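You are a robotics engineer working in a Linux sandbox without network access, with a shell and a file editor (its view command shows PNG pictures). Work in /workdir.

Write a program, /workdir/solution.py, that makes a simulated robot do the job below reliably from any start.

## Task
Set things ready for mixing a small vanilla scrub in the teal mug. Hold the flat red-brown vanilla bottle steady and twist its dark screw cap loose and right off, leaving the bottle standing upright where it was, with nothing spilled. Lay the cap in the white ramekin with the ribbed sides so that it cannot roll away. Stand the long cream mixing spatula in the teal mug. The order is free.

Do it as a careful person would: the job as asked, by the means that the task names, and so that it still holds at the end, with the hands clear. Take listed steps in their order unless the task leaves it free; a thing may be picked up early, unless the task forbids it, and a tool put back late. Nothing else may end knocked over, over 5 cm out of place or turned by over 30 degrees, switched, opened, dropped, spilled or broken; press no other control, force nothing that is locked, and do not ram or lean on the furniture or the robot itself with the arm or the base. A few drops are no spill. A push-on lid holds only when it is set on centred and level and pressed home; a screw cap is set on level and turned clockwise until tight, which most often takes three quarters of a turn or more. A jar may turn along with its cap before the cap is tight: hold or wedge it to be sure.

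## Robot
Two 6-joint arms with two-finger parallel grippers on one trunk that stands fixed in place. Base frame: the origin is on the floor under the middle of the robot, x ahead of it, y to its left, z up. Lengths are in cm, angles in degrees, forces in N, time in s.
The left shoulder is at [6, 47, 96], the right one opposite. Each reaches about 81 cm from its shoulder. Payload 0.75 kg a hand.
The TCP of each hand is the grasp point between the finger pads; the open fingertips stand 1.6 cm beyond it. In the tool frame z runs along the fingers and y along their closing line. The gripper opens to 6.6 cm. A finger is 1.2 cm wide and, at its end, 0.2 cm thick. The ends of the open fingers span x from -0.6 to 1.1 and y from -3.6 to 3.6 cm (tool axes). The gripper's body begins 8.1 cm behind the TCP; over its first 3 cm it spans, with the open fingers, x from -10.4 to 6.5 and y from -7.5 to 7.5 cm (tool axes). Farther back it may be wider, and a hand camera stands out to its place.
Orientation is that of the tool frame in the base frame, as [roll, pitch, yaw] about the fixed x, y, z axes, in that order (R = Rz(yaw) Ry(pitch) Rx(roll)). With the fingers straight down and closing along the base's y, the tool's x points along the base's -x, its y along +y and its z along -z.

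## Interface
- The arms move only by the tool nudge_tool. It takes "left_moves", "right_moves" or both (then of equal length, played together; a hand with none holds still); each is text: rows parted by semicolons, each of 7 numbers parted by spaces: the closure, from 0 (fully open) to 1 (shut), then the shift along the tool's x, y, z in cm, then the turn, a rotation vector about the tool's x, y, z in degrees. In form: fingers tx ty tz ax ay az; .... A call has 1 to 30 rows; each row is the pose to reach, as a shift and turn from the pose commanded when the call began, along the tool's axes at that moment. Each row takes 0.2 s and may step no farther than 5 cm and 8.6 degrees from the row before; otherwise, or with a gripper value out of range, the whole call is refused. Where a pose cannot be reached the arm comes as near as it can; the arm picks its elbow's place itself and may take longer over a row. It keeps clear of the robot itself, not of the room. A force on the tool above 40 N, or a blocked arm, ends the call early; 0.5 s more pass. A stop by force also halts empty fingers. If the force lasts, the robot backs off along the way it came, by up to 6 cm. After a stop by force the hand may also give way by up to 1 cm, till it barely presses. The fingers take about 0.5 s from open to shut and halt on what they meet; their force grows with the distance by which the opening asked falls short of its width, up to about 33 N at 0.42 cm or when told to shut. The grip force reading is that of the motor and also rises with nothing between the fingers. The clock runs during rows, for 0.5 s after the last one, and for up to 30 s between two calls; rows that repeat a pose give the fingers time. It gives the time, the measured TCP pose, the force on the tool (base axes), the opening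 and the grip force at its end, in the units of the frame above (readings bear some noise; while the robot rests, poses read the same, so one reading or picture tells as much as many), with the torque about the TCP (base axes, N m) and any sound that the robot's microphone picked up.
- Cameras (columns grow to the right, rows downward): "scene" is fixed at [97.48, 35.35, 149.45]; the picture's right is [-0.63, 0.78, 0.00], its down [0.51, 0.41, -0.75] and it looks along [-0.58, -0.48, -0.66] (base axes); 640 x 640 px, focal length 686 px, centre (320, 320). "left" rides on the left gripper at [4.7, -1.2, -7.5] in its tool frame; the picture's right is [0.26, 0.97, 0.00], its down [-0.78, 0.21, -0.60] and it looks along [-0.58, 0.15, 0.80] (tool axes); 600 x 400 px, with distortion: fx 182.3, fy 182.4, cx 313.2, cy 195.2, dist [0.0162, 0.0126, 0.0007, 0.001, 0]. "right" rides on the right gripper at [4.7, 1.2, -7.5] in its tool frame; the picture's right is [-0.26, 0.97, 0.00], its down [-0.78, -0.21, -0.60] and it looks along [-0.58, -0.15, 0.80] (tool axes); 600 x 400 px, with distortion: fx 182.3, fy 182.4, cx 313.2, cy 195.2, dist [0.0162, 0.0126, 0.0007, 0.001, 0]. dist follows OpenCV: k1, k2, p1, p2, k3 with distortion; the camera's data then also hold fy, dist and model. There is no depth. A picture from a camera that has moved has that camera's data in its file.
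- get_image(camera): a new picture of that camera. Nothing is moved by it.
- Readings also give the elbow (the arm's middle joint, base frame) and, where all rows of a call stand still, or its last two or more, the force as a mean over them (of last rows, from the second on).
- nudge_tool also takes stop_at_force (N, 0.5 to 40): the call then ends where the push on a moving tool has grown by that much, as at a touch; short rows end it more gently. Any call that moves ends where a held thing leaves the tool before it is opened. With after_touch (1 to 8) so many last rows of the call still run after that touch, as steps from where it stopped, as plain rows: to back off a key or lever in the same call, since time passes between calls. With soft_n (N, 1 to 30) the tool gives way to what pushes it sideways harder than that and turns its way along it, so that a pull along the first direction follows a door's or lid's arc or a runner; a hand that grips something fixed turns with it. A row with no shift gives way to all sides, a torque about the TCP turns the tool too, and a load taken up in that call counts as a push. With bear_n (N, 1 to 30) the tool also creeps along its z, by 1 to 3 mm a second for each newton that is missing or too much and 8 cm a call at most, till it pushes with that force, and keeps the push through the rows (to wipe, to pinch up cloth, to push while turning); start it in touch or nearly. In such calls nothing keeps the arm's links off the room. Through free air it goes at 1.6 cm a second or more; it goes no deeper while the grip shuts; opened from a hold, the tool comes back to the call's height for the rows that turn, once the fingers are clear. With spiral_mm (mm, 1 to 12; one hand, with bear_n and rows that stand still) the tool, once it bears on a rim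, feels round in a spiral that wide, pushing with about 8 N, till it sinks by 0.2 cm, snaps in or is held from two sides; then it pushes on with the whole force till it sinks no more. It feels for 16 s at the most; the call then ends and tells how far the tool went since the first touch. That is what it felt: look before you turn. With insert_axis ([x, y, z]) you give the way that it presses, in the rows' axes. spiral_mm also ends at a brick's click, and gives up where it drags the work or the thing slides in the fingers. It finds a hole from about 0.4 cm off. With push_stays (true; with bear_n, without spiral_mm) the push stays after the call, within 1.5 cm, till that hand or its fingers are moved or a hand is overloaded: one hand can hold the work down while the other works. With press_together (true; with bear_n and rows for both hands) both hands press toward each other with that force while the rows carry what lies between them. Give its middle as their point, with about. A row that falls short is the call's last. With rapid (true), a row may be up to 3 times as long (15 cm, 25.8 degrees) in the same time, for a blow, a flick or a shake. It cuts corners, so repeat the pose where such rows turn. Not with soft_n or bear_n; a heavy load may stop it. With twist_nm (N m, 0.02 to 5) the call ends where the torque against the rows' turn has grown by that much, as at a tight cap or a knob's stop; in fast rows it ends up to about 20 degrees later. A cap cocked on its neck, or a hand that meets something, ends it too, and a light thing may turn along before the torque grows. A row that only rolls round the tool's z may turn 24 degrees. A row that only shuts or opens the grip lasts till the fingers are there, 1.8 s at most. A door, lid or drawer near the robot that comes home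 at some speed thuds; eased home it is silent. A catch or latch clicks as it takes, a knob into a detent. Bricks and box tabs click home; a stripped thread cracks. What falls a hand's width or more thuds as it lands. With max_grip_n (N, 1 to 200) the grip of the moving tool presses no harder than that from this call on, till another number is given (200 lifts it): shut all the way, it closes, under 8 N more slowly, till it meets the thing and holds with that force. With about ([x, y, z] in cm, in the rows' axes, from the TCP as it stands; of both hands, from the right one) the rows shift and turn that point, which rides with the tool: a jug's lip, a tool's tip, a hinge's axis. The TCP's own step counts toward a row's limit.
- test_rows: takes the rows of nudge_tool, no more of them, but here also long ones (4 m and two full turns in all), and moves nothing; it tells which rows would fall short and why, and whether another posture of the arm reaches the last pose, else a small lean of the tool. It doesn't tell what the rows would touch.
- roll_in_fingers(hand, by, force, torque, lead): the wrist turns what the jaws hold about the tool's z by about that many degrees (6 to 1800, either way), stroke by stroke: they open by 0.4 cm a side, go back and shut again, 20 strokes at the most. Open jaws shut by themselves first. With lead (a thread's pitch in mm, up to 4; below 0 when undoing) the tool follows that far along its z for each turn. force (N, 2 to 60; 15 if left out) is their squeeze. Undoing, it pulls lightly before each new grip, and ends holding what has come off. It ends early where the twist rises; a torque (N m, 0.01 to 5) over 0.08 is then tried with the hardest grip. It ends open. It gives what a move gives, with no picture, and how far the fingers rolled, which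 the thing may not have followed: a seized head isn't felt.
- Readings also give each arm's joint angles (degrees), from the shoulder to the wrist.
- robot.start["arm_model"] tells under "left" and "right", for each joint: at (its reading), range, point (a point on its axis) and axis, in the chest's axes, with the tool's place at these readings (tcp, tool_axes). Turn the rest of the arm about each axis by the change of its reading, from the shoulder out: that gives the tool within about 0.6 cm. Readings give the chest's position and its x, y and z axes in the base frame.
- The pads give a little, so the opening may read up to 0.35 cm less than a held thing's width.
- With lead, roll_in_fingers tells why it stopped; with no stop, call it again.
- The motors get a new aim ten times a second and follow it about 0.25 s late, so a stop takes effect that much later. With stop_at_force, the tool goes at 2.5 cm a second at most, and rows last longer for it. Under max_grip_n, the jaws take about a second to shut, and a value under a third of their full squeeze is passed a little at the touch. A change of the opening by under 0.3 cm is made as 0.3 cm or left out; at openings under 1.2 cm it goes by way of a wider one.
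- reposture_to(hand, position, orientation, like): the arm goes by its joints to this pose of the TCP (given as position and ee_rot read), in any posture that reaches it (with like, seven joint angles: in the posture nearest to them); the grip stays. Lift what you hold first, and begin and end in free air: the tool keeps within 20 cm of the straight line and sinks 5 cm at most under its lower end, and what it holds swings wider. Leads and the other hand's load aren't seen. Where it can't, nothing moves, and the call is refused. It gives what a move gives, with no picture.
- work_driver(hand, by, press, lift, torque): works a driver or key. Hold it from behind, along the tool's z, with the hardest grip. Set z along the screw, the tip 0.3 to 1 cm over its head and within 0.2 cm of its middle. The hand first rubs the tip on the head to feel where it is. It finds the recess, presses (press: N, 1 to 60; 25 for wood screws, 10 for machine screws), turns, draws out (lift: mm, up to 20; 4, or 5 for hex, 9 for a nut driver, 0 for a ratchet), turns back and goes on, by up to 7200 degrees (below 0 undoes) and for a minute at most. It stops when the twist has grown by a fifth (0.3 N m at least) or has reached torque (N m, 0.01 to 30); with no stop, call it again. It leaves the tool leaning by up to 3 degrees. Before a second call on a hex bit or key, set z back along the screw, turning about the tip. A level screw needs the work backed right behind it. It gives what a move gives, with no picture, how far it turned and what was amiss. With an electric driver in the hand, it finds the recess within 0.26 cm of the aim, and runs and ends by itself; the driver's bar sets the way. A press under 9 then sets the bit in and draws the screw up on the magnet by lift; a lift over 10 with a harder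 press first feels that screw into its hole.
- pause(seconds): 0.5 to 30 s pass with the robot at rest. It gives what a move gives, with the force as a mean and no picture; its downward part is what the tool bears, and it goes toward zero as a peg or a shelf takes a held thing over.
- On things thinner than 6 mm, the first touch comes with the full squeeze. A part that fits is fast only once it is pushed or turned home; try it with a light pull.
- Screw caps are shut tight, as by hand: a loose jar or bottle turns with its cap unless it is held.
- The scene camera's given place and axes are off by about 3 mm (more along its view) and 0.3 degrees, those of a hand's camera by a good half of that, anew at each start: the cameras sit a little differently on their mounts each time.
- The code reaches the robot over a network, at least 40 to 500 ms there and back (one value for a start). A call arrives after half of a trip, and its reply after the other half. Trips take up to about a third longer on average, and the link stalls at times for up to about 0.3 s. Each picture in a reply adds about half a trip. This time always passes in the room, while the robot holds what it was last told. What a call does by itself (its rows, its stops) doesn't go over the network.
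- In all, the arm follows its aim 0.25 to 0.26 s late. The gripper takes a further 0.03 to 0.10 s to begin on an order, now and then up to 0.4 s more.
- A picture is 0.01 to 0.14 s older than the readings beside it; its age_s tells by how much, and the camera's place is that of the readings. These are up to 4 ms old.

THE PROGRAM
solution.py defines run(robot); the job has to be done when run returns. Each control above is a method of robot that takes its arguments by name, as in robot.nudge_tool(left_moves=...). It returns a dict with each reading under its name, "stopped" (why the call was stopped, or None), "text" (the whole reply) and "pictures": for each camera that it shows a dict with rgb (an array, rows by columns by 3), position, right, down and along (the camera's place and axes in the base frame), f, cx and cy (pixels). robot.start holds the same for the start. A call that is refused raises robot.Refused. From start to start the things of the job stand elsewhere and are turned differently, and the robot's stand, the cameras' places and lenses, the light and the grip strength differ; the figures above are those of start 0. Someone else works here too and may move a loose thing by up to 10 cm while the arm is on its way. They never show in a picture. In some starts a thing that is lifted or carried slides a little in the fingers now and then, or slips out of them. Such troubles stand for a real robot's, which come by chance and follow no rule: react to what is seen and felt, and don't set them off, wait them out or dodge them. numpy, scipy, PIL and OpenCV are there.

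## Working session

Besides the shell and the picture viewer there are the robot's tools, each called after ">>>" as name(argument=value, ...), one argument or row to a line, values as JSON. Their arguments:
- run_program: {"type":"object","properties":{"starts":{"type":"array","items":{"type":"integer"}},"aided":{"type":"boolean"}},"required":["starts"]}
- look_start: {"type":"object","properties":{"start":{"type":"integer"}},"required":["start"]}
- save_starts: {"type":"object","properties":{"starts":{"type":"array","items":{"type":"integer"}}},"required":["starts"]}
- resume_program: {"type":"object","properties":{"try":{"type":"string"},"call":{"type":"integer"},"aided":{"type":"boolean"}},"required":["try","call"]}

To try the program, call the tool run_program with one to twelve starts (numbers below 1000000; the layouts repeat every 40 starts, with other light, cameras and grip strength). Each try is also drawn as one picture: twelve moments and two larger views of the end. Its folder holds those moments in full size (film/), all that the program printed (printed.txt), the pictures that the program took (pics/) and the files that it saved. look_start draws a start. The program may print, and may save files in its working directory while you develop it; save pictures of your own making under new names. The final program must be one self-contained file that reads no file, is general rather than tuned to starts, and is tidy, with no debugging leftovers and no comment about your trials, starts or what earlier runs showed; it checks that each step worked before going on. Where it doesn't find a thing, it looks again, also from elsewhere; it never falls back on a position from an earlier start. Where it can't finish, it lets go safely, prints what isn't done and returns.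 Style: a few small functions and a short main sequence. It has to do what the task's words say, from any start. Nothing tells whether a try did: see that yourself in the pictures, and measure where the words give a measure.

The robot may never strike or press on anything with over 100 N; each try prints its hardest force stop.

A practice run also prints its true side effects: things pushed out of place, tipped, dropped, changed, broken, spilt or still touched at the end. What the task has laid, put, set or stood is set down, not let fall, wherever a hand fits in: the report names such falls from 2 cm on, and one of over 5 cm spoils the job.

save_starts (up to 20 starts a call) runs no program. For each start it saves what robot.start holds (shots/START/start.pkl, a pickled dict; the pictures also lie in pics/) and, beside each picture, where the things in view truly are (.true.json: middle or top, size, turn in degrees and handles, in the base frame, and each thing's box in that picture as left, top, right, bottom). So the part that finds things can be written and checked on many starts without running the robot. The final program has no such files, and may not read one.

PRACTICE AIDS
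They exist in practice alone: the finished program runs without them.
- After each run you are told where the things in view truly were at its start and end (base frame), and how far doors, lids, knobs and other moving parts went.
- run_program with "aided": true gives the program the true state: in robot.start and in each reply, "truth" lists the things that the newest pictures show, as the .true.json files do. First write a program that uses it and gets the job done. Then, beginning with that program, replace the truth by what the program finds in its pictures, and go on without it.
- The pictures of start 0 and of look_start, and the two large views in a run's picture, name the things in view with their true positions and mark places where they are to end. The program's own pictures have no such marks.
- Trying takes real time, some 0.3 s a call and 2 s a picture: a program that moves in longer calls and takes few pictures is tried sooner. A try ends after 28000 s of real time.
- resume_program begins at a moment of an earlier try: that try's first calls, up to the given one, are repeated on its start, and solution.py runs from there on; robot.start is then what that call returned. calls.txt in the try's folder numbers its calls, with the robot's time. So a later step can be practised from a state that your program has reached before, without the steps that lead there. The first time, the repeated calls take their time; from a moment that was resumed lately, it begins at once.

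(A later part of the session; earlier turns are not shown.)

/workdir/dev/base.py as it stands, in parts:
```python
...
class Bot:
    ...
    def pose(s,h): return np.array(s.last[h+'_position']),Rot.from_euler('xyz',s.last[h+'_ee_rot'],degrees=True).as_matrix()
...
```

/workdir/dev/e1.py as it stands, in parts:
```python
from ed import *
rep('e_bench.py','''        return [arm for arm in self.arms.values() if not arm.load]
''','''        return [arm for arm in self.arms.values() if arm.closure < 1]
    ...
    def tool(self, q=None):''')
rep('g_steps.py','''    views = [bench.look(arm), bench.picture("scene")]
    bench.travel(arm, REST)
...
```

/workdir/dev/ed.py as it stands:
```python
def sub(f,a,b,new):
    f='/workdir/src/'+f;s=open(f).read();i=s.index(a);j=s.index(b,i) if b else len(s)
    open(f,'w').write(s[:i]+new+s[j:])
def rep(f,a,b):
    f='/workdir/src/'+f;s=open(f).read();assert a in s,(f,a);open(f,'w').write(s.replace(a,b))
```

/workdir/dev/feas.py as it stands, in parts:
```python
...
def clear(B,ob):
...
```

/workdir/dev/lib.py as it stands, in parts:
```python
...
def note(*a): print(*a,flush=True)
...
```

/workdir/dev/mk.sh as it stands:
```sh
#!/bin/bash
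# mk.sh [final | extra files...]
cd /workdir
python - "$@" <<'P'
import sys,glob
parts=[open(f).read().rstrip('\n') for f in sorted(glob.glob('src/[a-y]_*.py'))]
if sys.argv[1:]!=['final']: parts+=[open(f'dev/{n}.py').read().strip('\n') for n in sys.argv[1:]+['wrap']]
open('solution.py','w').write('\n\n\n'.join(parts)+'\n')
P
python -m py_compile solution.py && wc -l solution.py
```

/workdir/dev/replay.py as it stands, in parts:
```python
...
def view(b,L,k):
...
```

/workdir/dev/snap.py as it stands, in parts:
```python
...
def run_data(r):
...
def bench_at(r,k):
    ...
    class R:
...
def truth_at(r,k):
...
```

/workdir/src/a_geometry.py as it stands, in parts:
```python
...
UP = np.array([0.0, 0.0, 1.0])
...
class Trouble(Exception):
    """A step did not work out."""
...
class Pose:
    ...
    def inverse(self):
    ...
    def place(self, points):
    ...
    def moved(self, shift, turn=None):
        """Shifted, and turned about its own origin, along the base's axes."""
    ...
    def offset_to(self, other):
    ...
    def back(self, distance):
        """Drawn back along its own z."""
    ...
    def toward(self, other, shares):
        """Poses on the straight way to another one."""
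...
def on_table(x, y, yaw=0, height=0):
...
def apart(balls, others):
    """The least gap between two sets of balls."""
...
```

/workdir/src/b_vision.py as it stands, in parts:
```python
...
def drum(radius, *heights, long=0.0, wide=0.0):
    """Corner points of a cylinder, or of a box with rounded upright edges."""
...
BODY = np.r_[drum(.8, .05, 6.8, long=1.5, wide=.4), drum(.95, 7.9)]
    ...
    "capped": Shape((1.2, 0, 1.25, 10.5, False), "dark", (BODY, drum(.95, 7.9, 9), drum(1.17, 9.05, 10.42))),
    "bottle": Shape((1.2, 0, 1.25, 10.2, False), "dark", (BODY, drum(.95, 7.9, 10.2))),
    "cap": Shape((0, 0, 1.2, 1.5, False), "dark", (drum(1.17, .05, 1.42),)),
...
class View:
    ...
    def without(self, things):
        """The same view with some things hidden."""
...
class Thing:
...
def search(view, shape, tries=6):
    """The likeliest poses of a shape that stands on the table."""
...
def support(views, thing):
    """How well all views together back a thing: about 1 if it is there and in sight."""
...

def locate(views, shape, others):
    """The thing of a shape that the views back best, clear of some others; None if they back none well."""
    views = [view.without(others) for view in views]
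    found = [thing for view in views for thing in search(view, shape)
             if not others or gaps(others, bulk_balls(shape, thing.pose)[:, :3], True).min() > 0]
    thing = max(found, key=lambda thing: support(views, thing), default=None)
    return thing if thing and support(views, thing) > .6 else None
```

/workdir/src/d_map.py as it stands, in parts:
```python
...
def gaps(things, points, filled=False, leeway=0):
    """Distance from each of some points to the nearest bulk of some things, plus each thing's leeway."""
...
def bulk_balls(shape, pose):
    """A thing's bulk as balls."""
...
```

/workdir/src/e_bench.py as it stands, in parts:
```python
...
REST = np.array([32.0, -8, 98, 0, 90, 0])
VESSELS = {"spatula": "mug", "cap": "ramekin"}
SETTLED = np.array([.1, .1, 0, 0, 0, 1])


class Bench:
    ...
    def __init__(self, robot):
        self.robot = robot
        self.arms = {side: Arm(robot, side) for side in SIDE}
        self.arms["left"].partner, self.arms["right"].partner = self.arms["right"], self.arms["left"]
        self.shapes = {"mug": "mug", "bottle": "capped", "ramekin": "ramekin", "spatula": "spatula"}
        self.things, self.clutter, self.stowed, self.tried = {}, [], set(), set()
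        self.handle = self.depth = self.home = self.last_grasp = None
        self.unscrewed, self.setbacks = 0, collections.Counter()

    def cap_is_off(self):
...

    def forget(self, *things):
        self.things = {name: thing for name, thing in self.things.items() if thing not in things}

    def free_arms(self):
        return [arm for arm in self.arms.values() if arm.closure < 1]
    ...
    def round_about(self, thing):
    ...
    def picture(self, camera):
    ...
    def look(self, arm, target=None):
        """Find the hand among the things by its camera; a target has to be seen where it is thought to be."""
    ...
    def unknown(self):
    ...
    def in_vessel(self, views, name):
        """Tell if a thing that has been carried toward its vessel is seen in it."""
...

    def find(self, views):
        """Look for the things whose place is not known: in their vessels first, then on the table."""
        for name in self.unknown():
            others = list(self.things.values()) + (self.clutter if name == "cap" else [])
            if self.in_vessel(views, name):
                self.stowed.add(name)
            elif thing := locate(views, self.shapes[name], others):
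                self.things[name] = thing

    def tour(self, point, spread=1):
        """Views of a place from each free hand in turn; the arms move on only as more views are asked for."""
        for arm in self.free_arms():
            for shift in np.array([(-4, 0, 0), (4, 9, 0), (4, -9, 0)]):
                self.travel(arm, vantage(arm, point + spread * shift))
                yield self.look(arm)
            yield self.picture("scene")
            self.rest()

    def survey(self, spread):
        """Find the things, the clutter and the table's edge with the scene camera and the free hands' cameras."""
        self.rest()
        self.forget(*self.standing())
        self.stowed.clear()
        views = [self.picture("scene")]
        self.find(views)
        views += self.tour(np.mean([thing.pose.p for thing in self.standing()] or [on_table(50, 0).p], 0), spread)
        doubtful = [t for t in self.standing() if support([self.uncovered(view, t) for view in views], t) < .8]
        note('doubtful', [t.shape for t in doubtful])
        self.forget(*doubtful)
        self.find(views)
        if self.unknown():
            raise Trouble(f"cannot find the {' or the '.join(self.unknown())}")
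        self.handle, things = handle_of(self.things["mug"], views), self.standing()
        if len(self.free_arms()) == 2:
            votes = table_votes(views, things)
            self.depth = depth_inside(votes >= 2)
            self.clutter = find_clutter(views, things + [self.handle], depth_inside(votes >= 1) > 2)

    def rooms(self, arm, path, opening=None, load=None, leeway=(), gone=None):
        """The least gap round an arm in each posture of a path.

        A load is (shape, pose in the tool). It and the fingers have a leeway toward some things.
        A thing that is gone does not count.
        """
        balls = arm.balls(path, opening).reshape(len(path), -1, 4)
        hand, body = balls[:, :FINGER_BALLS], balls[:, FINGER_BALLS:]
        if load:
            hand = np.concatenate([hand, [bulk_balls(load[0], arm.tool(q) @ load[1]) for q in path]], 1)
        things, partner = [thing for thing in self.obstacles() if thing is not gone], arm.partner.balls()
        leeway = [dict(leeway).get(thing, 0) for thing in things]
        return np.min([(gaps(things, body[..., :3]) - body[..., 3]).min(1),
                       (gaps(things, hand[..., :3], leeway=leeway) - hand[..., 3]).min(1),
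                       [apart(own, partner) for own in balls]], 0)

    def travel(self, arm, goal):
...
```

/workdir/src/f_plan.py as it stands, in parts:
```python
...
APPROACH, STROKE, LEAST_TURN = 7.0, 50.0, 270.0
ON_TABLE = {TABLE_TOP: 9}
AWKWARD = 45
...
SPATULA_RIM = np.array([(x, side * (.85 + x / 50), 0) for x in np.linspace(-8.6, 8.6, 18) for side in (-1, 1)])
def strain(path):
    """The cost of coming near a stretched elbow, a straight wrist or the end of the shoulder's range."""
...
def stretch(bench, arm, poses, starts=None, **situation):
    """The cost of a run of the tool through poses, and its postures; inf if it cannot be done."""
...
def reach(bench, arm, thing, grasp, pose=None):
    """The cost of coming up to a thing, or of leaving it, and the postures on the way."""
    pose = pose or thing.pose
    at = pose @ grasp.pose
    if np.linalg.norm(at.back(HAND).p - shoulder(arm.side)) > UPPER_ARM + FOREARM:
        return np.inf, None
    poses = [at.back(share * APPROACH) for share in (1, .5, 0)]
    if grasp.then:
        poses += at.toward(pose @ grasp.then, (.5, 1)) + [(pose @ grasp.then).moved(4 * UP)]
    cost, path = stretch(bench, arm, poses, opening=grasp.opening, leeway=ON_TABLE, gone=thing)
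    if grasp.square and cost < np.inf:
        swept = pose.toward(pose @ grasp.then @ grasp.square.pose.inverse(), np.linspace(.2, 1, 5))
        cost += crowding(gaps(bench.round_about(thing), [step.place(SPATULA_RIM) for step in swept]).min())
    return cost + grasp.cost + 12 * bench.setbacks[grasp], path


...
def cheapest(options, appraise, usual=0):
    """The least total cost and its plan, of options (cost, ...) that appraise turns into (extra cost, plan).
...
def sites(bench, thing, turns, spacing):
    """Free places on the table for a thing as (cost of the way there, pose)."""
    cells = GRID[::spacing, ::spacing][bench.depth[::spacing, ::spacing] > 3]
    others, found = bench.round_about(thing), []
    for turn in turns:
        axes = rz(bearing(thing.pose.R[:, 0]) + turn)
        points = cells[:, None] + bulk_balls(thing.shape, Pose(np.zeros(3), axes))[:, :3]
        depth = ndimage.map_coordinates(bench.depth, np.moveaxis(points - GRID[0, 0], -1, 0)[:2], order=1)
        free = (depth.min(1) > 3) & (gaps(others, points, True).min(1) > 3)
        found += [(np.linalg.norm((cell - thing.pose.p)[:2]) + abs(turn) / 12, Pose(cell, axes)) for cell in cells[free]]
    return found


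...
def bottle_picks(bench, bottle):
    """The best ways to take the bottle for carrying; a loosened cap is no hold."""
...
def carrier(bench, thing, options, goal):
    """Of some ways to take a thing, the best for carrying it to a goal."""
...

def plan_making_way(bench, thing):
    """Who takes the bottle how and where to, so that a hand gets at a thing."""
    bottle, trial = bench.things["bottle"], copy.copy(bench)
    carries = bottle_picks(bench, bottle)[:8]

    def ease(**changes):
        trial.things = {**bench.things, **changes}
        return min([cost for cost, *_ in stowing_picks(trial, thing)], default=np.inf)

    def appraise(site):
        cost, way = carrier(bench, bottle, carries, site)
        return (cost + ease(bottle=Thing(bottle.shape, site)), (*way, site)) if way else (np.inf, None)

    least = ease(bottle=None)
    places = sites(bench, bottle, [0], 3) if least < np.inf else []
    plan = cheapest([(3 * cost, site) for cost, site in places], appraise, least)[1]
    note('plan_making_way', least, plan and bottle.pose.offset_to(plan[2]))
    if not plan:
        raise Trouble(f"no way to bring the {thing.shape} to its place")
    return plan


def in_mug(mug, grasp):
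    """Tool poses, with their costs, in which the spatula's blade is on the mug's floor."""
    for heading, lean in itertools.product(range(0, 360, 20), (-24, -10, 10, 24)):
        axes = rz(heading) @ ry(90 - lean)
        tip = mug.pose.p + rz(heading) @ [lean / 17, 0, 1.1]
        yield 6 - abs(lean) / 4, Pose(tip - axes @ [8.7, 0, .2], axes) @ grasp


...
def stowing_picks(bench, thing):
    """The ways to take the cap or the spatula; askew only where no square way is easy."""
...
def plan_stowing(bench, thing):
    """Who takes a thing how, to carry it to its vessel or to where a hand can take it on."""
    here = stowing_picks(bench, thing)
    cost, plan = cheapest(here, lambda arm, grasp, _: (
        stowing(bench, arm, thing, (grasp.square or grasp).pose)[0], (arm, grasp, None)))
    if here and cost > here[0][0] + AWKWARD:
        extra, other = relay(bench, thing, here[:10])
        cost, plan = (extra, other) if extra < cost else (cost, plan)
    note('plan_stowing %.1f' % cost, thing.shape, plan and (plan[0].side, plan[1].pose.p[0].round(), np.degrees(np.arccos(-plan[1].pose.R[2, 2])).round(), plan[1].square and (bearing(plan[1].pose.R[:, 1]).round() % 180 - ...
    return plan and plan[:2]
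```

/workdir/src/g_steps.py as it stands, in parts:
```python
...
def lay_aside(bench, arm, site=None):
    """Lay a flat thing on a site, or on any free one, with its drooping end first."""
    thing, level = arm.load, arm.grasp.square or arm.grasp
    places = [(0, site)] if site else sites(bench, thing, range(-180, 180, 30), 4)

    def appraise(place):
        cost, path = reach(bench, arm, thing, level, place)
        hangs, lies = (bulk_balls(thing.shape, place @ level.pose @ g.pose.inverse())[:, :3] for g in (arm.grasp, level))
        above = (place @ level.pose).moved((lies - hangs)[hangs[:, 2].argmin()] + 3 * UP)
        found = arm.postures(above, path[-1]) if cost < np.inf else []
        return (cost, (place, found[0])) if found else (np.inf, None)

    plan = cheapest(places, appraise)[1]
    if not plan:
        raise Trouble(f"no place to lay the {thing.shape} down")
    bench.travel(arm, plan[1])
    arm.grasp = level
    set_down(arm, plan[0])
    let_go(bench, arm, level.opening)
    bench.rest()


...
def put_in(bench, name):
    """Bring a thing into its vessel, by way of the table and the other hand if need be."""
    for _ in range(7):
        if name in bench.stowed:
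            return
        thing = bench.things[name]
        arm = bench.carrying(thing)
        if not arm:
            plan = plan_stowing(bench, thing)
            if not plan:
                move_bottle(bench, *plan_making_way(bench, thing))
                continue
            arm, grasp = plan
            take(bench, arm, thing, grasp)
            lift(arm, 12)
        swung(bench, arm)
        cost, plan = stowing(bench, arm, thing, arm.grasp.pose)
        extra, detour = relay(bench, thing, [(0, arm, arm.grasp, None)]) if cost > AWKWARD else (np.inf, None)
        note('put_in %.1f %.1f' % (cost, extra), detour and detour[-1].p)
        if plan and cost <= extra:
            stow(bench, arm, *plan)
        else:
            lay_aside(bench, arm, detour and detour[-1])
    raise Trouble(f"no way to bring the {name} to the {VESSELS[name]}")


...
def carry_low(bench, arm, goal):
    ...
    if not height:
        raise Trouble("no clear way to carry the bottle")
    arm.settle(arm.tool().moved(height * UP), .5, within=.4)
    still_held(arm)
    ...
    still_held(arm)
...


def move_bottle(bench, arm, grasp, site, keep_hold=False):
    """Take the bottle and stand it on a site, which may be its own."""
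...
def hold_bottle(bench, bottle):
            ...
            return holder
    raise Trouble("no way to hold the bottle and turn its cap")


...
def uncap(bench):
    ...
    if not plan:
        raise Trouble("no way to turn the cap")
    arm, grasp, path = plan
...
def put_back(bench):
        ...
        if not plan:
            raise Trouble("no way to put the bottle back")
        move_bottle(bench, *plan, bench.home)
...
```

View /workdir/dev/z.png

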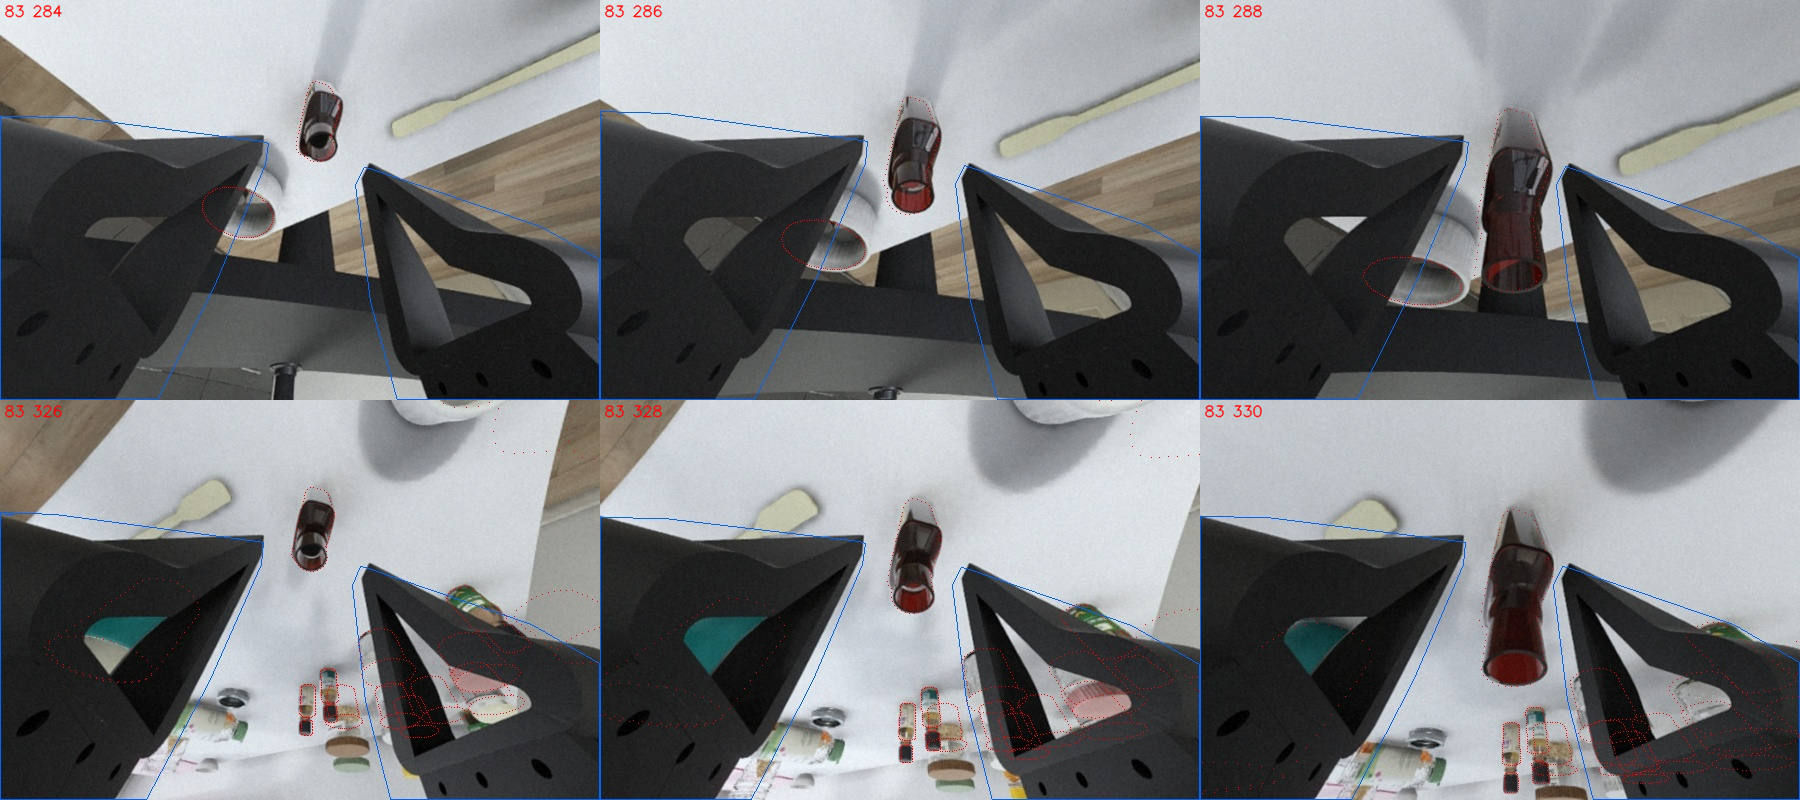

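```bash
cd /workdir/dev; cat snap.py; cat lib.py | head -60; cat p3.py
```

```text
from lib import *
import lib,functools
@functools.lru_cache(2)
def run_data(r):
    rn=glob.glob('/workdir/runs/'+r.replace('_','_start',1) if 'start' not in r else '/workdir/runs/'+r)[0]
    return pickle.load(open(rn+'/log.pkl','rb')),pickle.load(open(rn+'/snaps.pkl','rb'))
def runs(*pre): return [p.split('/')[-1] for x in pre for p in sorted(glob.glob('/workdir/runs/'+x+'*'))]
def bench_at(r,k):
    L,S=run_data(r);k0=max(j for j in S if j<=k);s=S[k0];b=Bench(R0(L[0][2]));T=lambda t:t and Thing(t[0],Pose(t[1],t[2]))
    b.things={n:T(t) for n,t in s['things'].items()};b.stowed=set(s['stowed']);b.clutter=[T(t) for t in s['clutter']]
    b.handle,b.depth,b.shapes,b.tried=T(s['handle']),s['depth'],dict(s['shapes']),set(s['tried'])
    for h,a in b.arms.items():
        d=s['arms'][h];a.error,a.doubt,a.q,a.opening,a.closure,a.command=(d[n] for n in('error','doubt','q','opening','closure','command'))
        a.load=b.things.get(d['load']);a.grasp=d['grasp'] and Grasp(Pose(*d['grasp'][:2]),*d['grasp'][2:],0)
    class R:
        j=k0
        def get_image(s,camera):
            while not(L[s.j][0]=='get_image' and L[s.j][1]['camera']==camera): s.j+=1
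            return L[s.j][2]
    b.robot=R();return b,s
def truth_at(r,k):
    L,S=run_data(r)
    return {t['name']:t for t in next(o['truth'] for n,_,o in L[k::-1] if 'truth' in o)}
import glob,sys,pickle,json,time
for f in sorted(glob.glob('/workdir/src/[a-y]_*.py')): exec(compile(open(f).read(),f,'exec'))
sys.path.insert(0,'/workdir/dev')
from truth import truth,start
from mont import mont
np.set_printoptions(precision=2,suppress=True,linewidth=200)
def q6(o,h): return np.delete(o[h+'_joint angles'],2)
def true_things(T):
    if isinstance(T,list): T={t['name']:t for t in T}
    D={}
    for k,n,sh in [('bottle','vanilla extract bottle','capped'),('mug','mug','mug'),('ramekin','ramekin','ramekin'),('spatula','mixing spatula','spatula')]:
        if n not in T: continue
        t=T[n];c=np.array(t['centre'][:2])
        if k=='mug': c=c-1.87*rz(t['yaw'])[:2,0]
        D[k]=Thing(sh,on_table(*c,t['yaw']))
    return D
def read_pose(o,h): return Pose(np.array(o[h+'_position']),Rotation.from_euler('xyz',o[h+'_ee_rot'],degrees=True).as_matrix())
def mkview(o,name):
    v=View(name,o['pictures'][name])
    for h in SIDE:
        if h==name: v.hide_fingers(read_pose(o,h),o[h+'_grip_width'])
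        else: v.hide_balls(arm_balls(h,*forward(h,q6(o,h)),o[h+'_grip_width']))
    return v
def draw(v,things,scale=1,mask=True):
    im=cv2.resize(v.rgb[...,::-1].astype(np.uint8),None,fx=scale,fy=scale,interpolation=cv2.INTER_CUBIC)
    if mask:
        cs,_=cv2.findContours(cv2.resize(v.hidden,None,fx=scale,fy=scale),cv2.RETR_LIST,cv2.CHAIN_APPROX_SIMPLE);cv2.drawContours(im,cs,-1,(255,100,0),1)
    for t in things:
        P,N=outline(v,t,90)
        for u in v.project(t.pose.place(P)): cv2.circle(im,tuple(int(x) for x in np.rint((u+.5)*scale-.5)),0 if scale<2 else 1,(0,0,255),-1)
    return im
def note(*a): print(*a,flush=True)
def true_clutter(i):
    T=truth(i);e=T['eucalyptus oil bottle'];a=e['yaw']+70;o=np.array([*e['centre'][:2],0])
    tf=lambda x,y:(o+rz(a)@[x-51.5,y-12.5,0])[:2]
    C=[Thing(s,on_table(*tf(x,y))) for s,x,y in[('vial',51.5,12.5),('jar',55.5,0),('jar',63,11.5),('vial',60,-11.5),('vial',63.5,-18.5),('jar',75.5,-2.6)]]
    L=(GRID-o)@rz(a)+[51.5,12.5,0]
    return C,np.minimum(L[...,0]-20.5,20-L[...,1]).clip(0)
class R0:
    def __init__(s,st): s.start=st
def true_bench(i):
    b=Bench(R0(start(i)));b.things=true_things(truth(i));b.clutter,b.depth=true_clutter(i);m=b.things['mug'].pose
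    b.handle=Thing('handle',Pose(m.p+5.7*m.R[:,0],m.R))
    for a in b.arms.values(): a.q=REST.copy()
    return b
from lib import *
import lib
lib.note=lambda *a:None
for i in map(int,sys.argv[1:]):
    b=true_bench(i);T=b.things
    h,g,site,ready=plan_uncapping(b,T['bottle']);c0,p=reach(b,h,T['bottle'],g,site);B=h.balls(p,g.opening);n=len(B)//len(p);o=[]
    for t in b.obstacles():
        if t is T['bottle']: continue
        gp=gaps([t],B[:,:3])-B[:,3];j=gp.argmin()
        if gp[j]<1.2: o.append('%s %.2f step%d %s'%(t.shape,gp[j],j//n,hand_balls(g.opening)[j%n] if j%n<n-16 else 'arm'))
    print(i,'%.0f'%c0,o,flush=True)
```

```bash
cd /workdir/dev; cat > t1.py <<'E'
from snap import *
import lib
def full(b,th):
    t=time.process_time();here=stowing_picks(b,th);t1=time.process_time()-t
    print('picks',len(here),[round(h[0]) for h in here[:5]],'%.1fs'%t1)
    plan_stowing(b,th);print('%.1fs'%(time.process_time()-t))
for r,k in (('028_109',161),('028_109',227),('028_119',167),('028_119',191),('028_119',218)):
    b,s=bench_at(r,k)
    for a in b.arms.values(): a.q=REST.copy();a.closure=0;a.load=None
    T=truth_at(r,k)['vanilla extract bottle'];b.things['bottle'].pose=on_table(*T['centre'][:2],T['yaw'])
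    print('==',r,k,b.things['spatula'].pose.p)
    full(b,b.things['spatula']);b.things['bottle']=None;print('no bottle');full(b,b.things['spatula'])
E
python t1.py
```

```text
== 028_109 161 [60.62  4.   76.  ]
picks 28 [52, 52, 55, 60, 64] 0.5s
plan_stowing inf spatula None
6.3s
no bottle
picks 28 [52, 52, 55, 60, 64] 0.6s
plan_stowing 111.5 spatula ('left', np.float64(-5.0), np.float64(20.0), (np.float64(18.0), np.float64(0.0)), array([-5., -3., 89.]))
8.1s
== 028_109 227 [60.58  4.03 76.  ]
picks 29 [52, 52, 55, 56, 60] 0.6s
plan_stowing 144.1 spatula ('left', np.float64(-5.0), np.float64(20.0), (np.float64(18.0), np.float64(0.0)), array([ -5.,   5., 118.]))
7.0s
no bottle
picks 29 [52, 52, 55, 56, 60] 0.6s
plan_stowing 112.7 spatula ('left', np.float64(-5.0), np.float64(20.0), (np.float64(18.0), np.float64(0.0)), array([-5., -3., 89.]))
8.5s
== 028_119 167 [62.2 18.9 76. ]
picks 1 [227] 1.1s
plan_stowing 228.6 spatula ('left', np.float64(-4.0), np.float64(20.0), (np.float64(-35.0), np.float64(3.0)), None)
2.2s
no bottle
picks 40 [129, 129, 129, 129, 132] 1.1s
plan_stowing 128.7 spatula ('left', np.float64(-6.0), np.float64(30.0), (np.float64(-18.0), np.float64(3.0)), None)
2.3s
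== 028_119 191 [62.18 18.95 76.  ]
picks 0 [] 1.1s
plan_stowing inf spatula None
2.2s
no bottle
picks 0 [] 1.1s
plan_stowing inf spatula None
2.2s
== 028_119 218 [62.1  18.81 76.  ]
picks 10 [126, 131, 142, 148, 150] 1.1s
plan_stowing 129.1 spatula ('left', np.float64(-6.0), np.float64(20.0), (np.float64(-18.0), np.float64(3.0)), None)
2.2s
no bottle
picks 40 [121, 121, 121, 121, 123] 1.1s
plan_stowing 120.7 spatula ('left', np.float64(-6.0), np.float64(30.0), (np.float64(-18.0), np.float64(3.0)), None)
2.3s
```

```bash
cd /workdir/dev; cat > t2.py <<'E'
from snap import *
import lib
r='028_119'
b,s=bench_at(r,167)
for a in b.arms.values(): a.q=REST.copy();a.closure=0;a.load=None
b.things['bottle']=None;th=b.things['spatula']
P=stowing_picks(b,th)
for k in (167,191,218):
  b,s=bench_at(r,k)
  for a in b.arms.values(): a.q=REST.copy();a.closure=0;a.load=None
  b.things['bottle']=None;th=b.things['spatula']
  print(k,[(c.shape,c.pose.p[:2].round(1)) for c in b.clutter if np.linalg.norm(c.pose.p-th.pose.p)<16])
  for c,arm,g,path in P[:40:8]:
    arm=b.arms[arm.side];pose=th.pose;at=pose@g.pose
    poses=[at.back(sh*APPROACH) for sh in (1,.5,0)]+at.toward(pose@g.then,(.5,1))+[(pose@g.then).moved(4*UP)]
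    cost,p=stretch(b,arm,poses,opening=g.opening,leeway=ON_TABLE,gone=th)
    swept=pose.toward(pose@g.then@g.square.pose.inverse(),np.linspace(.2,1,5))
    print(' ',round(c),cost,p is not None and (strain(p),b.rooms(arm,p,opening=g.opening,leeway=ON_TABLE,gone=th)),gaps(b.round_about(th),[st.place(SPATULA_RIM) for st in swept]).min(1),gaps(b.round_about(th),pose.place(SPATULA_RIM)).min())
print(truth_at(r,167)['mixing spatula']['centre'])
E
python t2.py
```

```text
167 [('vial', array([78., 18.])), ('vial', array([70.7, 20.2])), ('jar', array([59.2, 25.1]))]
  129 2.0891339930061488 (np.float64(0.0), array([6.74, 5.19, 3.58, 2.95, 2.58, 2.58])) [1.66 1.32 0.99 0.63 0.24] 1.9709746645505861
  137 12.399618325690925 (np.float64(0.0), array([6.07, 4.29, 2.76, 1.85, 1.21, 1.21])) [1.66 1.32 0.99 0.63 0.24] 1.9709746645505861
  151 7.639652348661795 (np.float64(0.0), array([4.7 , 3.23, 1.9 , 1.59, 1.81, 2.42])) [1.66 1.32 0.99 0.63 0.24] 1.9709746645505861
  165 23.276280016513756 (np.float64(0.0), array([4.74, 2.74, 0.73, 0.73, 0.73, 1.23])) [1.66 1.32 0.99 0.63 0.24] 1.9709746645505861
  186 63.30745644997581 (np.float64(0.9787190342379462), array([4.53, 2.99, 1.52, 0.84, 0.42, 1.13])) [1.66 1.32 0.99 0.63 0.24] 1.9709746645505861
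191 [('vial', array([78., 18.])), ('vial', array([70.7, 20.2])), ('jar', array([59.2, 25.1]))]
  129 2.2093719512389987 (np.float64(0.0), array([6.69, 5.14, 3.53, 2.91, 2.54, 2.54])) [1.62 1.28 0.94 0.58 0.19] 1.9341625214799203
  137 13.169565018758338 (np.float64(0.0), array([6.03, 4.24, 2.71, 1.8 , 1.17, 1.17])) [1.62 1.28 0.94 0.58 0.19] 1.9341625214799203
  151 8.092008674703733 (np.float64(0.0), array([4.65, 3.18, 1.85, 1.54, 1.77, 2.38])) [1.62 1.28 0.94 0.58 0.19] 1.9341625214799203
  165 23.276280016513756 (np.float64(0.0), array([4.74, 2.74, 0.73, 0.73, 0.73, 1.18])) [1.62 1.28 0.94 0.58 0.19] 1.9341625214799203
  186 71.27354459993057 (np.float64(0.8353321613160047), array([4.48, 2.94, 1.46, 0.79, 0.38, 1.08])) [1.62 1.28 0.94 0.58 0.19] 1.9341625214799203
218 [('vial', array([78., 18.])), ('vial', array([70.7, 20.2])), ('jar', array([59.2, 25.1]))]
  129 1.72561596235737 (np.float64(0.0), array([6.88, 5.33, 3.71, 3.1 , 2.73, 2.73])) [1.67 1.33 0.99 0.66 0.27] 1.9541890467077172
  137 10.279400217436512 (np.float64(0.0), array([6.22, 4.42, 2.89, 1.98, 1.36, 1.36])) [1.67 1.33 0.99 0.66 0.27] 1.9541890467077172
  151 6.376705600629265 (np.float64(0.0), array([4.83, 3.36, 2.03, 1.72, 1.96, 2.57])) [1.67 1.33 0.99 0.66 0.27] 1.9541890467077172
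  165 23.276280016514185 (np.float64(0.0), array([4.74, 2.74, 0.73, 0.73, 0.73, 1.37])) [1.67 1.33 0.99 0.66 0.27] 1.9541890467077172
  186 34.70024099392863 (np.float64(0.6656877496529514), array([4.66, 3.12, 1.64, 0.98, 0.57, 1.27])) [1.67 1.33 0.99 0.66 0.27] 1.9541890467077172
[63.3, 18.6, 76.2]
```

```bash
cd /workdir/dev; cp -r ../src ../src_bak28; cat > e2.py <<'E'
from ed import *
# vision
rep('b_vision.py','''(BODY, drum(.95, 7.9, 10.2))),''','''(BODY, drum(.95, 7.9, 10.2)), (), .8),''')
sub('b_vision.py','def locate(',None,'''def locate(views, shape, others):
    """The thing of a shape that the views back best, clear of some others, and how well they back it."""
    views = [view.without(others) for view in views]
    found = [thing for view in views for thing in search(view, shape)
             if not others or gaps(others, bulk_balls(shape, thing.pose)[:, :3], True).min() > 0]
    return max([(thing, support(views, thing)) for thing in found], key=lambda pair: pair[1], default=(None, 0))
''')
# bench
rep('e_bench.py','''SETTLED = np.array([.1, .1, 0, 0, 0, 1])
''','''SETTLED = np.array([.1, .1, 0, 0, 0, 1])
LIKELY, PLAIN = .6, .8
''')
rep('e_bench.py','''        self.unscrewed, self.setbacks = 0, collections.Counter()
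''','''        self.facing, self.unscrewed = np.zeros(3), 0
        self.daring, self.setbacks = 0, collections.Counter()

    def no_way(self, purpose):
        """The trouble of a plan that fails; later plans may pass a little closer by things."""
        self.daring += .15
        return Trouble(f"no way to {purpose}")
''')
rep('e_bench.py','''    def forget(self, *things):
''','''    def forget(self, *things):
        if "bottle" in self.things:
            self.facing = self.things["bottle"].pose.R[:, 0]
''')
sub('e_bench.py','    def find(self, views):','    def tour(','''    def find(self, views):
        """Look for the things whose place is not known, on the table and in their vessels.

        In one view, a thing beside its vessel may seem to be in it. The bottle looks the same from both sides.
        """
        for name in self.unknown():
            others = list(self.things.values()) + (self.clutter if name == "cap" else [])
            thing, backed = locate(views, self.shapes[name], others)
            note('find', name, len(views), backed, thing and thing.pose.p)
            if len(views) > 1 and backed < PLAIN and self.in_vessel(views, name):
                self.stowed.add(name)
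            elif backed > LIKELY:
                if name == "bottle" and self.facing @ thing.pose.R[:, 0] < 0:
                    thing.pose = thing.pose.moved(0, 180 * UP)
                self.things[name] = thing

''')
rep('e_bench.py','''        self.stowed.clear()
''','')
rep('e_bench.py','''for view in views], t) < .8]''','''for view in views], t) < PLAIN]''')
rep('e_bench.py','''                       [apart(own, partner) for own in balls]], 0)
''','''                       [apart(own, partner) for own in balls]], 0) + self.daring
''')
# plan
rep('f_plan.py','''[step.place(SPATULA_RIM) for step in swept]).min())''','''[step.place(SPATULA_RIM) for step in swept]).min() + .5)''')
rep('f_plan.py','''    """Free places on the table for a thing as (cost of the way there, pose)."""''','''    """Other free places on the table for a thing as (cost of the way there, pose)."""''')
rep('f_plan.py','''for cell in cells[free]]
    return found
''','''for cell in cells[free]]
    return [site for site in found if site[0] > 2.5]
''')
rep('f_plan.py','''        raise Trouble("no way to hold the bottle and turn its cap")''','''        raise bench.no_way("hold the bottle and turn its cap")''')
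sub('f_plan.py','def plan_making_way(','def in_mug(','')
rep('f_plan.py','''    """Who takes a thing how, to carry it to its vessel or to where a hand can take it on."""''','''    """The cost of bringing a thing to its vessel, straight or by a relay, and who takes it how."""''')
rep('f_plan.py','''    return plan and plan[:2]
''','''    return cost, plan and plan[:2]


def plan_making_way(bench, thing, to_beat):
    """Who takes the bottle how and where to, if a thing is then brought to its vessel for less than some cost."""
    bottle, trial = bench.things["bottle"], copy.copy(bench)
    carries = bottle_picks(bench, bottle)[:8]

    def cost_with(*moved):
        trial.things = {name: other for name, other in bench.things.items() if other is not bottle} | dict(moved)
        return plan_stowing(trial, thing)[0]

    def appraise(site):
        cost, way = carrier(bench, bottle, carries, site) if site else (0, None)
        return (cost + cost_with(("bottle", Thing(bottle.shape, site))), (*way, site)) if way else (site and np.inf or 0, None)

    least = cost_with() + 20
    places = [(AWKWARD + 3 * cost, site) for cost, site in sites(bench, bottle, [0], 4)]
    cost, plan = cheapest([place for place in places if place[0] + least < to_beat], appraise, least)
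    note('plan_making_way', least, cost, plan and bottle.pose.offset_to(plan[2]))
    return plan if cost < to_beat else None
''')
sub('f_plan.py','    def cost_with(','    least = cost_with()','''    def cost_with(**stand_in):
        trial.things = {name: other for name, other in bench.things.items() if other is not bottle} | stand_in
        return plan_stowing(trial, thing)[0]

    def appraise(site):
        cost, way = carrier(bench, bottle, carries, site)
        return (cost + cost_with(bottle=Thing(bottle.shape, site)), (*way, site)) if way else (np.inf, None)

''')
# steps
rep('g_steps.py','''            plan = plan_stowing(bench, thing)
            if not plan:
                move_bottle(bench, *plan_making_way(bench, thing))
                continue
''','''            cost, plan = plan_stowing(bench, thing)
            if cost > 3 * AWKWARD and (way := plan_making_way(bench, thing, cost)):
                move_bottle(bench, *way)
                continue
            if not plan:
                break
''')
rep('g_steps.py','''    raise Trouble(f"no way to bring the {name} to the {VESSELS[name]}")''','''    raise bench.no_way(f"bring the {name} to the {VESSELS[name]}")''')
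rep('g_steps.py','''        raise Trouble(f"no place to lay the {thing.shape} down")''','''        raise bench.no_way(f"lay the {thing.shape} down")''')
rep('g_steps.py','''        raise Trouble("no clear way to carry the bottle")''','''        raise bench.no_way("carry the bottle")''')
rep('g_steps.py','''    raise Trouble("no way to hold the bottle and turn its cap")''','''    raise bench.no_way("hold the bottle and turn its cap")''')
rep('g_steps.py','''        raise Trouble("no way to turn the cap")''','''        raise bench.no_way("turn the cap")''')
rep('g_steps.py','''            raise Trouble("no way to put the bottle back")''','''            raise bench.no_way("put the bottle back")''')
E
python e2.py; python --version; cat > t1.py <<'E'
from snap import *
import lib
for r,k in (('028_109',161),('028_109',227),('028_119',167),('028_119',191)):
    b,s=bench_at(r,k)
    for a in b.arms.values(): a.q=REST.copy();a.closure=0;a.load=None
    T=truth_at(r,k)['vanilla extract bottle'];b.things['bottle'].pose=on_table(*T['centre'][:2],T['yaw'])
    print('==',r,k,b.things['spatula'].pose.p);t=time.process_time();th=b.things['spatula']
    cost,plan=plan_stowing(b,th)
    if cost>3*AWKWARD: print(plan_making_way(b,th,cost) is not None)
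    print('%.0fs'%(time.process_time()-t))
E
python t1.py
```

```text
Python 3.13.15
== 028_109 161 [60.62  4.   76.  ]
plan_stowing inf spatula None
plan_stowing 111.2 spatula ('left', np.float64(-5.0), np.float64(20.0), (np.float64(18.0), np.float64(0.0)), array([-5., -3., 89.]))
plan_stowing inf spatula None
plan_stowing 118.1 spatula ('left', np.float64(-5.0), np.float64(20.0), (np.float64(18.0), np.float64(0.0)), array([-1., -3., 89.]))
plan_making_way 131.18308593702494 188.94554470281957 [-0.5 -4.5  0.   0.   0.   0. ]
True
26s
== 028_109 227 [60.58  4.03 76.  ]
plan_stowing 143.8 spatula ('left', np.float64(-5.0), np.float64(20.0), (np.float64(18.0), np.float64(0.0)), array([ -5.,   5., 118.]))
plan_stowing 112.4 spatula ('left', np.float64(-5.0), np.float64(20.0), (np.float64(18.0), np.float64(0.0)), array([-5., -3., 89.]))
plan_making_way 132.4103892536176 inf None
False
13s
== 028_119 167 [62.2 18.9 76. ]
plan_stowing 123.2 spatula ('left', np.float64(-5.0), np.float64(20.0), (np.float64(50.0), np.float64(0.0)), None)
1s
== 028_119 191 [62.18 18.95 76.  ]
plan_stowing 62.1 spatula ('left', np.float64(-6.0), np.float64(20.0), (np.float64(-18.0), np.float64(3.0)), None)
1s
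```

```bash
cd /workdir/dev; cat > t3.py <<'E'
from snap import *
import lib
keep=lib.note
for r,end in (('028_83',278),('028_83',321),('027_67',233),('027_73',224),('027_74',217),('027_77',266),('027_70',146),('028_109',267),('028_119',218)):
    L,S=run_data(r);ks=[k for k in sorted(S) if k<=end][-9:];views=[]
    lib.note=lambda *a:None
    for k in ks:
        b,s=bench_at(r,k);cam=L[k][1]['camera']
        views.append(b.picture(cam) if cam=='scene' else b.look(b.arms[cam]))
    T=truth_at(r,end);o=[]
    for n in ('spatula','cap'):
        others=[t for m,t in b.things.items() if m!=n]+(b.clutter if n=='cap' else [])
        for vs in (views[:1],views):
            th,bk=locate(vs,n,others);o.append('%s %.2f %s'%(n,bk,th and th.pose.p[:2].round()))
    print(r,end,o,'true',T.get('mixing spatula',{}).get('centre'),T.get('vanilla cap',{}).get('centre'),flush=True)
E
python t3.py
```

```text
028_83 278 ['spatula 1.07 [50. -5.]', 'spatula 0.94 [50. -5.]', 'cap 0.85 [65. -5.]', 'cap 0.88 [65. -5.]'] true [49.7, -5.3, 76.2] [31.9, 16.8, 77.5]
028_83 321 ['spatula 1.06 [50. -5.]', 'spatula 0.98 [50. -5.]', 'cap 0.84 [65. -5.]', 'cap 0.89 [65. -5.]'] true [49.7, -5.3, 76.2] [31.9, 16.8, 77.5]
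027_67 233 ['spatula 0.25 [ 65. -51.]', 'spatula 0.30 [77. 54.]', 'cap 0.60 [45. -8.]', 'cap 0.42 [76. 52.]'] true [39.9, -4.9, 83.9] [32.3, 2.9, 77.5]
027_73 224 ['spatula 0.29 [42. 28.]', 'spatula 0.29 [77. 55.]', 'cap 0.40 [44. -7.]', 'cap 0.57 [77. 53.]'] true [54.3, -10.6, 83.9] [32.3, 1.6, 77.5]
027_74 217 ['spatula 0.17 [51. 32.]', 'spatula 0.37 [ 70. -35.]', 'cap 0.49 [ 64. -20.]', 'cap 0.53 [ 64. -20.]'] true [59.6, -18.0, 83.9] [36.2, 2.1, 77.5]
027_77 266 ['spatula 0.33 [ 38. -16.]', 'spatula 0.25 [ 38. -16.]', 'cap 0.75 [63.  4.]', 'cap 0.34 [25. 17.]'] true [63.5, 12.6, 83.8] [32.5, 18.2, 77.5]
027_70 146 ['spatula 1.09 [42.  1.]', 'spatula 1.02 [42.  1.]', 'cap 0.52 [ 36. -19.]', 'cap 0.37 [ 22. -51.]'] true [42.3, 0.9, 76.2] [24.1, 9.5, 77.5]
028_109 267 ['spatula 1.09 [54.  6.]', 'spatula 1.04 [54.  6.]', 'cap 0.35 [ 42. -19.]', 'cap 0.31 [25.  5.]'] true [53.0, 6.0, 76.2] [40.1, -0.5, 77.5]
028_119 218 ['spatula 0.92 [62. 19.]', 'spatula 0.84 [62. 19.]', 'cap 0.40 [49. -4.]', 'cap 0.33 [30.  3.]'] true [63.3, 18.6, 76.2] [32.7, 13.3, 77.5]
```

```bash
cd /workdir/dev; python - <<'E'
from ed import *
rep('e_bench.py','''list(self.things.values()) + (self.clutter if name == "cap" else [])''','''list(self.things.values()) + ([self.handle, *self.clutter] if name == "cap" else [])''')
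E
sed -i "s/(b.clutter if n=='cap' else \[\])/([b.handle]+b.clutter if n=='cap' else [])/; s/for n in ('spatula','cap')/for n in ('cap',)/" t3.py; python t3.py; cd ..; bash dev/mk.sh; ls dev/*.py | tr '\n' ' '
```

```text
028_83 278 ['cap 0.38 [ 48. -25.]', 'cap 0.36 [ 48. -25.]'] true [49.7, -5.3, 76.2] [31.9, 16.8, 77.5]
028_83 321 ['cap 0.37 [ 48. -25.]', 'cap 0.28 [40. 34.]'] true [49.7, -5.3, 76.2] [31.9, 16.8, 77.5]
027_67 233 ['cap 0.41 [43. 33.]', 'cap 0.42 [76. 52.]'] true [39.9, -4.9, 83.9] [32.3, 2.9, 77.5]
027_73 224 ['cap 0.36 [37. 29.]', 'cap 0.57 [77. 53.]'] true [54.3, -10.6, 83.9] [32.3, 1.6, 77.5]
027_74 217 ['cap 0.36 [ 37. -32.]', 'cap 0.27 [ 67. -40.]'] true [59.6, -18.0, 83.9] [36.2, 2.1, 77.5]
027_77 266 ['cap 0.49 [25. 17.]', 'cap 0.34 [25. 17.]'] true [63.5, 12.6, 83.8] [32.5, 18.2, 77.5]
027_70 146 ['cap 0.36 [ 22. -51.]', 'cap 0.37 [ 22. -51.]'] true [42.3, 0.9, 76.2] [24.1, 9.5, 77.5]
028_109 267 ['cap 0.35 [ 42. -19.]', 'cap 0.31 [25.  5.]'] true [53.0, 6.0, 76.2] [40.1, -0.5, 77.5]
028_119 218 ['cap 0.38 [30.  3.]', 'cap 0.33 [30.  3.]'] true [63.3, 18.6, 76.2] [32.7, 13.3, 77.5]
1763 solution.py
dev/base.py dev/c1.py dev/c2.py dev/c3.py dev/cal.py dev/cal2.py dev/carve.py dev/carve2.py dev/e.py dev/e1.py dev/e2.py dev/e3.py dev/e4.py dev/e5.py dev/e7.py dev/ed.py dev/feas.py dev/feas2.py dev/fitshape.py dev/fr.py dev/g.py dev/g1.py dev/h1.py dev/h2.py dev/h3.py dev/h4.py dev/hb.py dev/kin.py dev/kn.py dev/lag1.py dev/lag2.py dev/lag3.py dev/lag4.py dev/lag5.py dev/lg.py dev/lib.py dev/mont.py dev/near.py dev/p1.py dev/p2.py dev/p3.py dev/p4.py dev/p5.py dev/p6.py dev/plat.py dev/plat2.py dev/probe_flip.py dev/q1.py dev/q2.py dev/r1.py dev/replay.py dev/resnap.py dev/s1.py dev/sh.py dev/sm.py dev/snap.py dev/sv.py dev/t.py dev/t1.py dev/t2.py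 dev/t3.py dev/t4.py dev/t5.py dev/t6.py dev/t7.py dev/t8.py dev/t9.py dev/top.py dev/truth.py dev/v1.py dev/wrap.py dev/z2.py 
```

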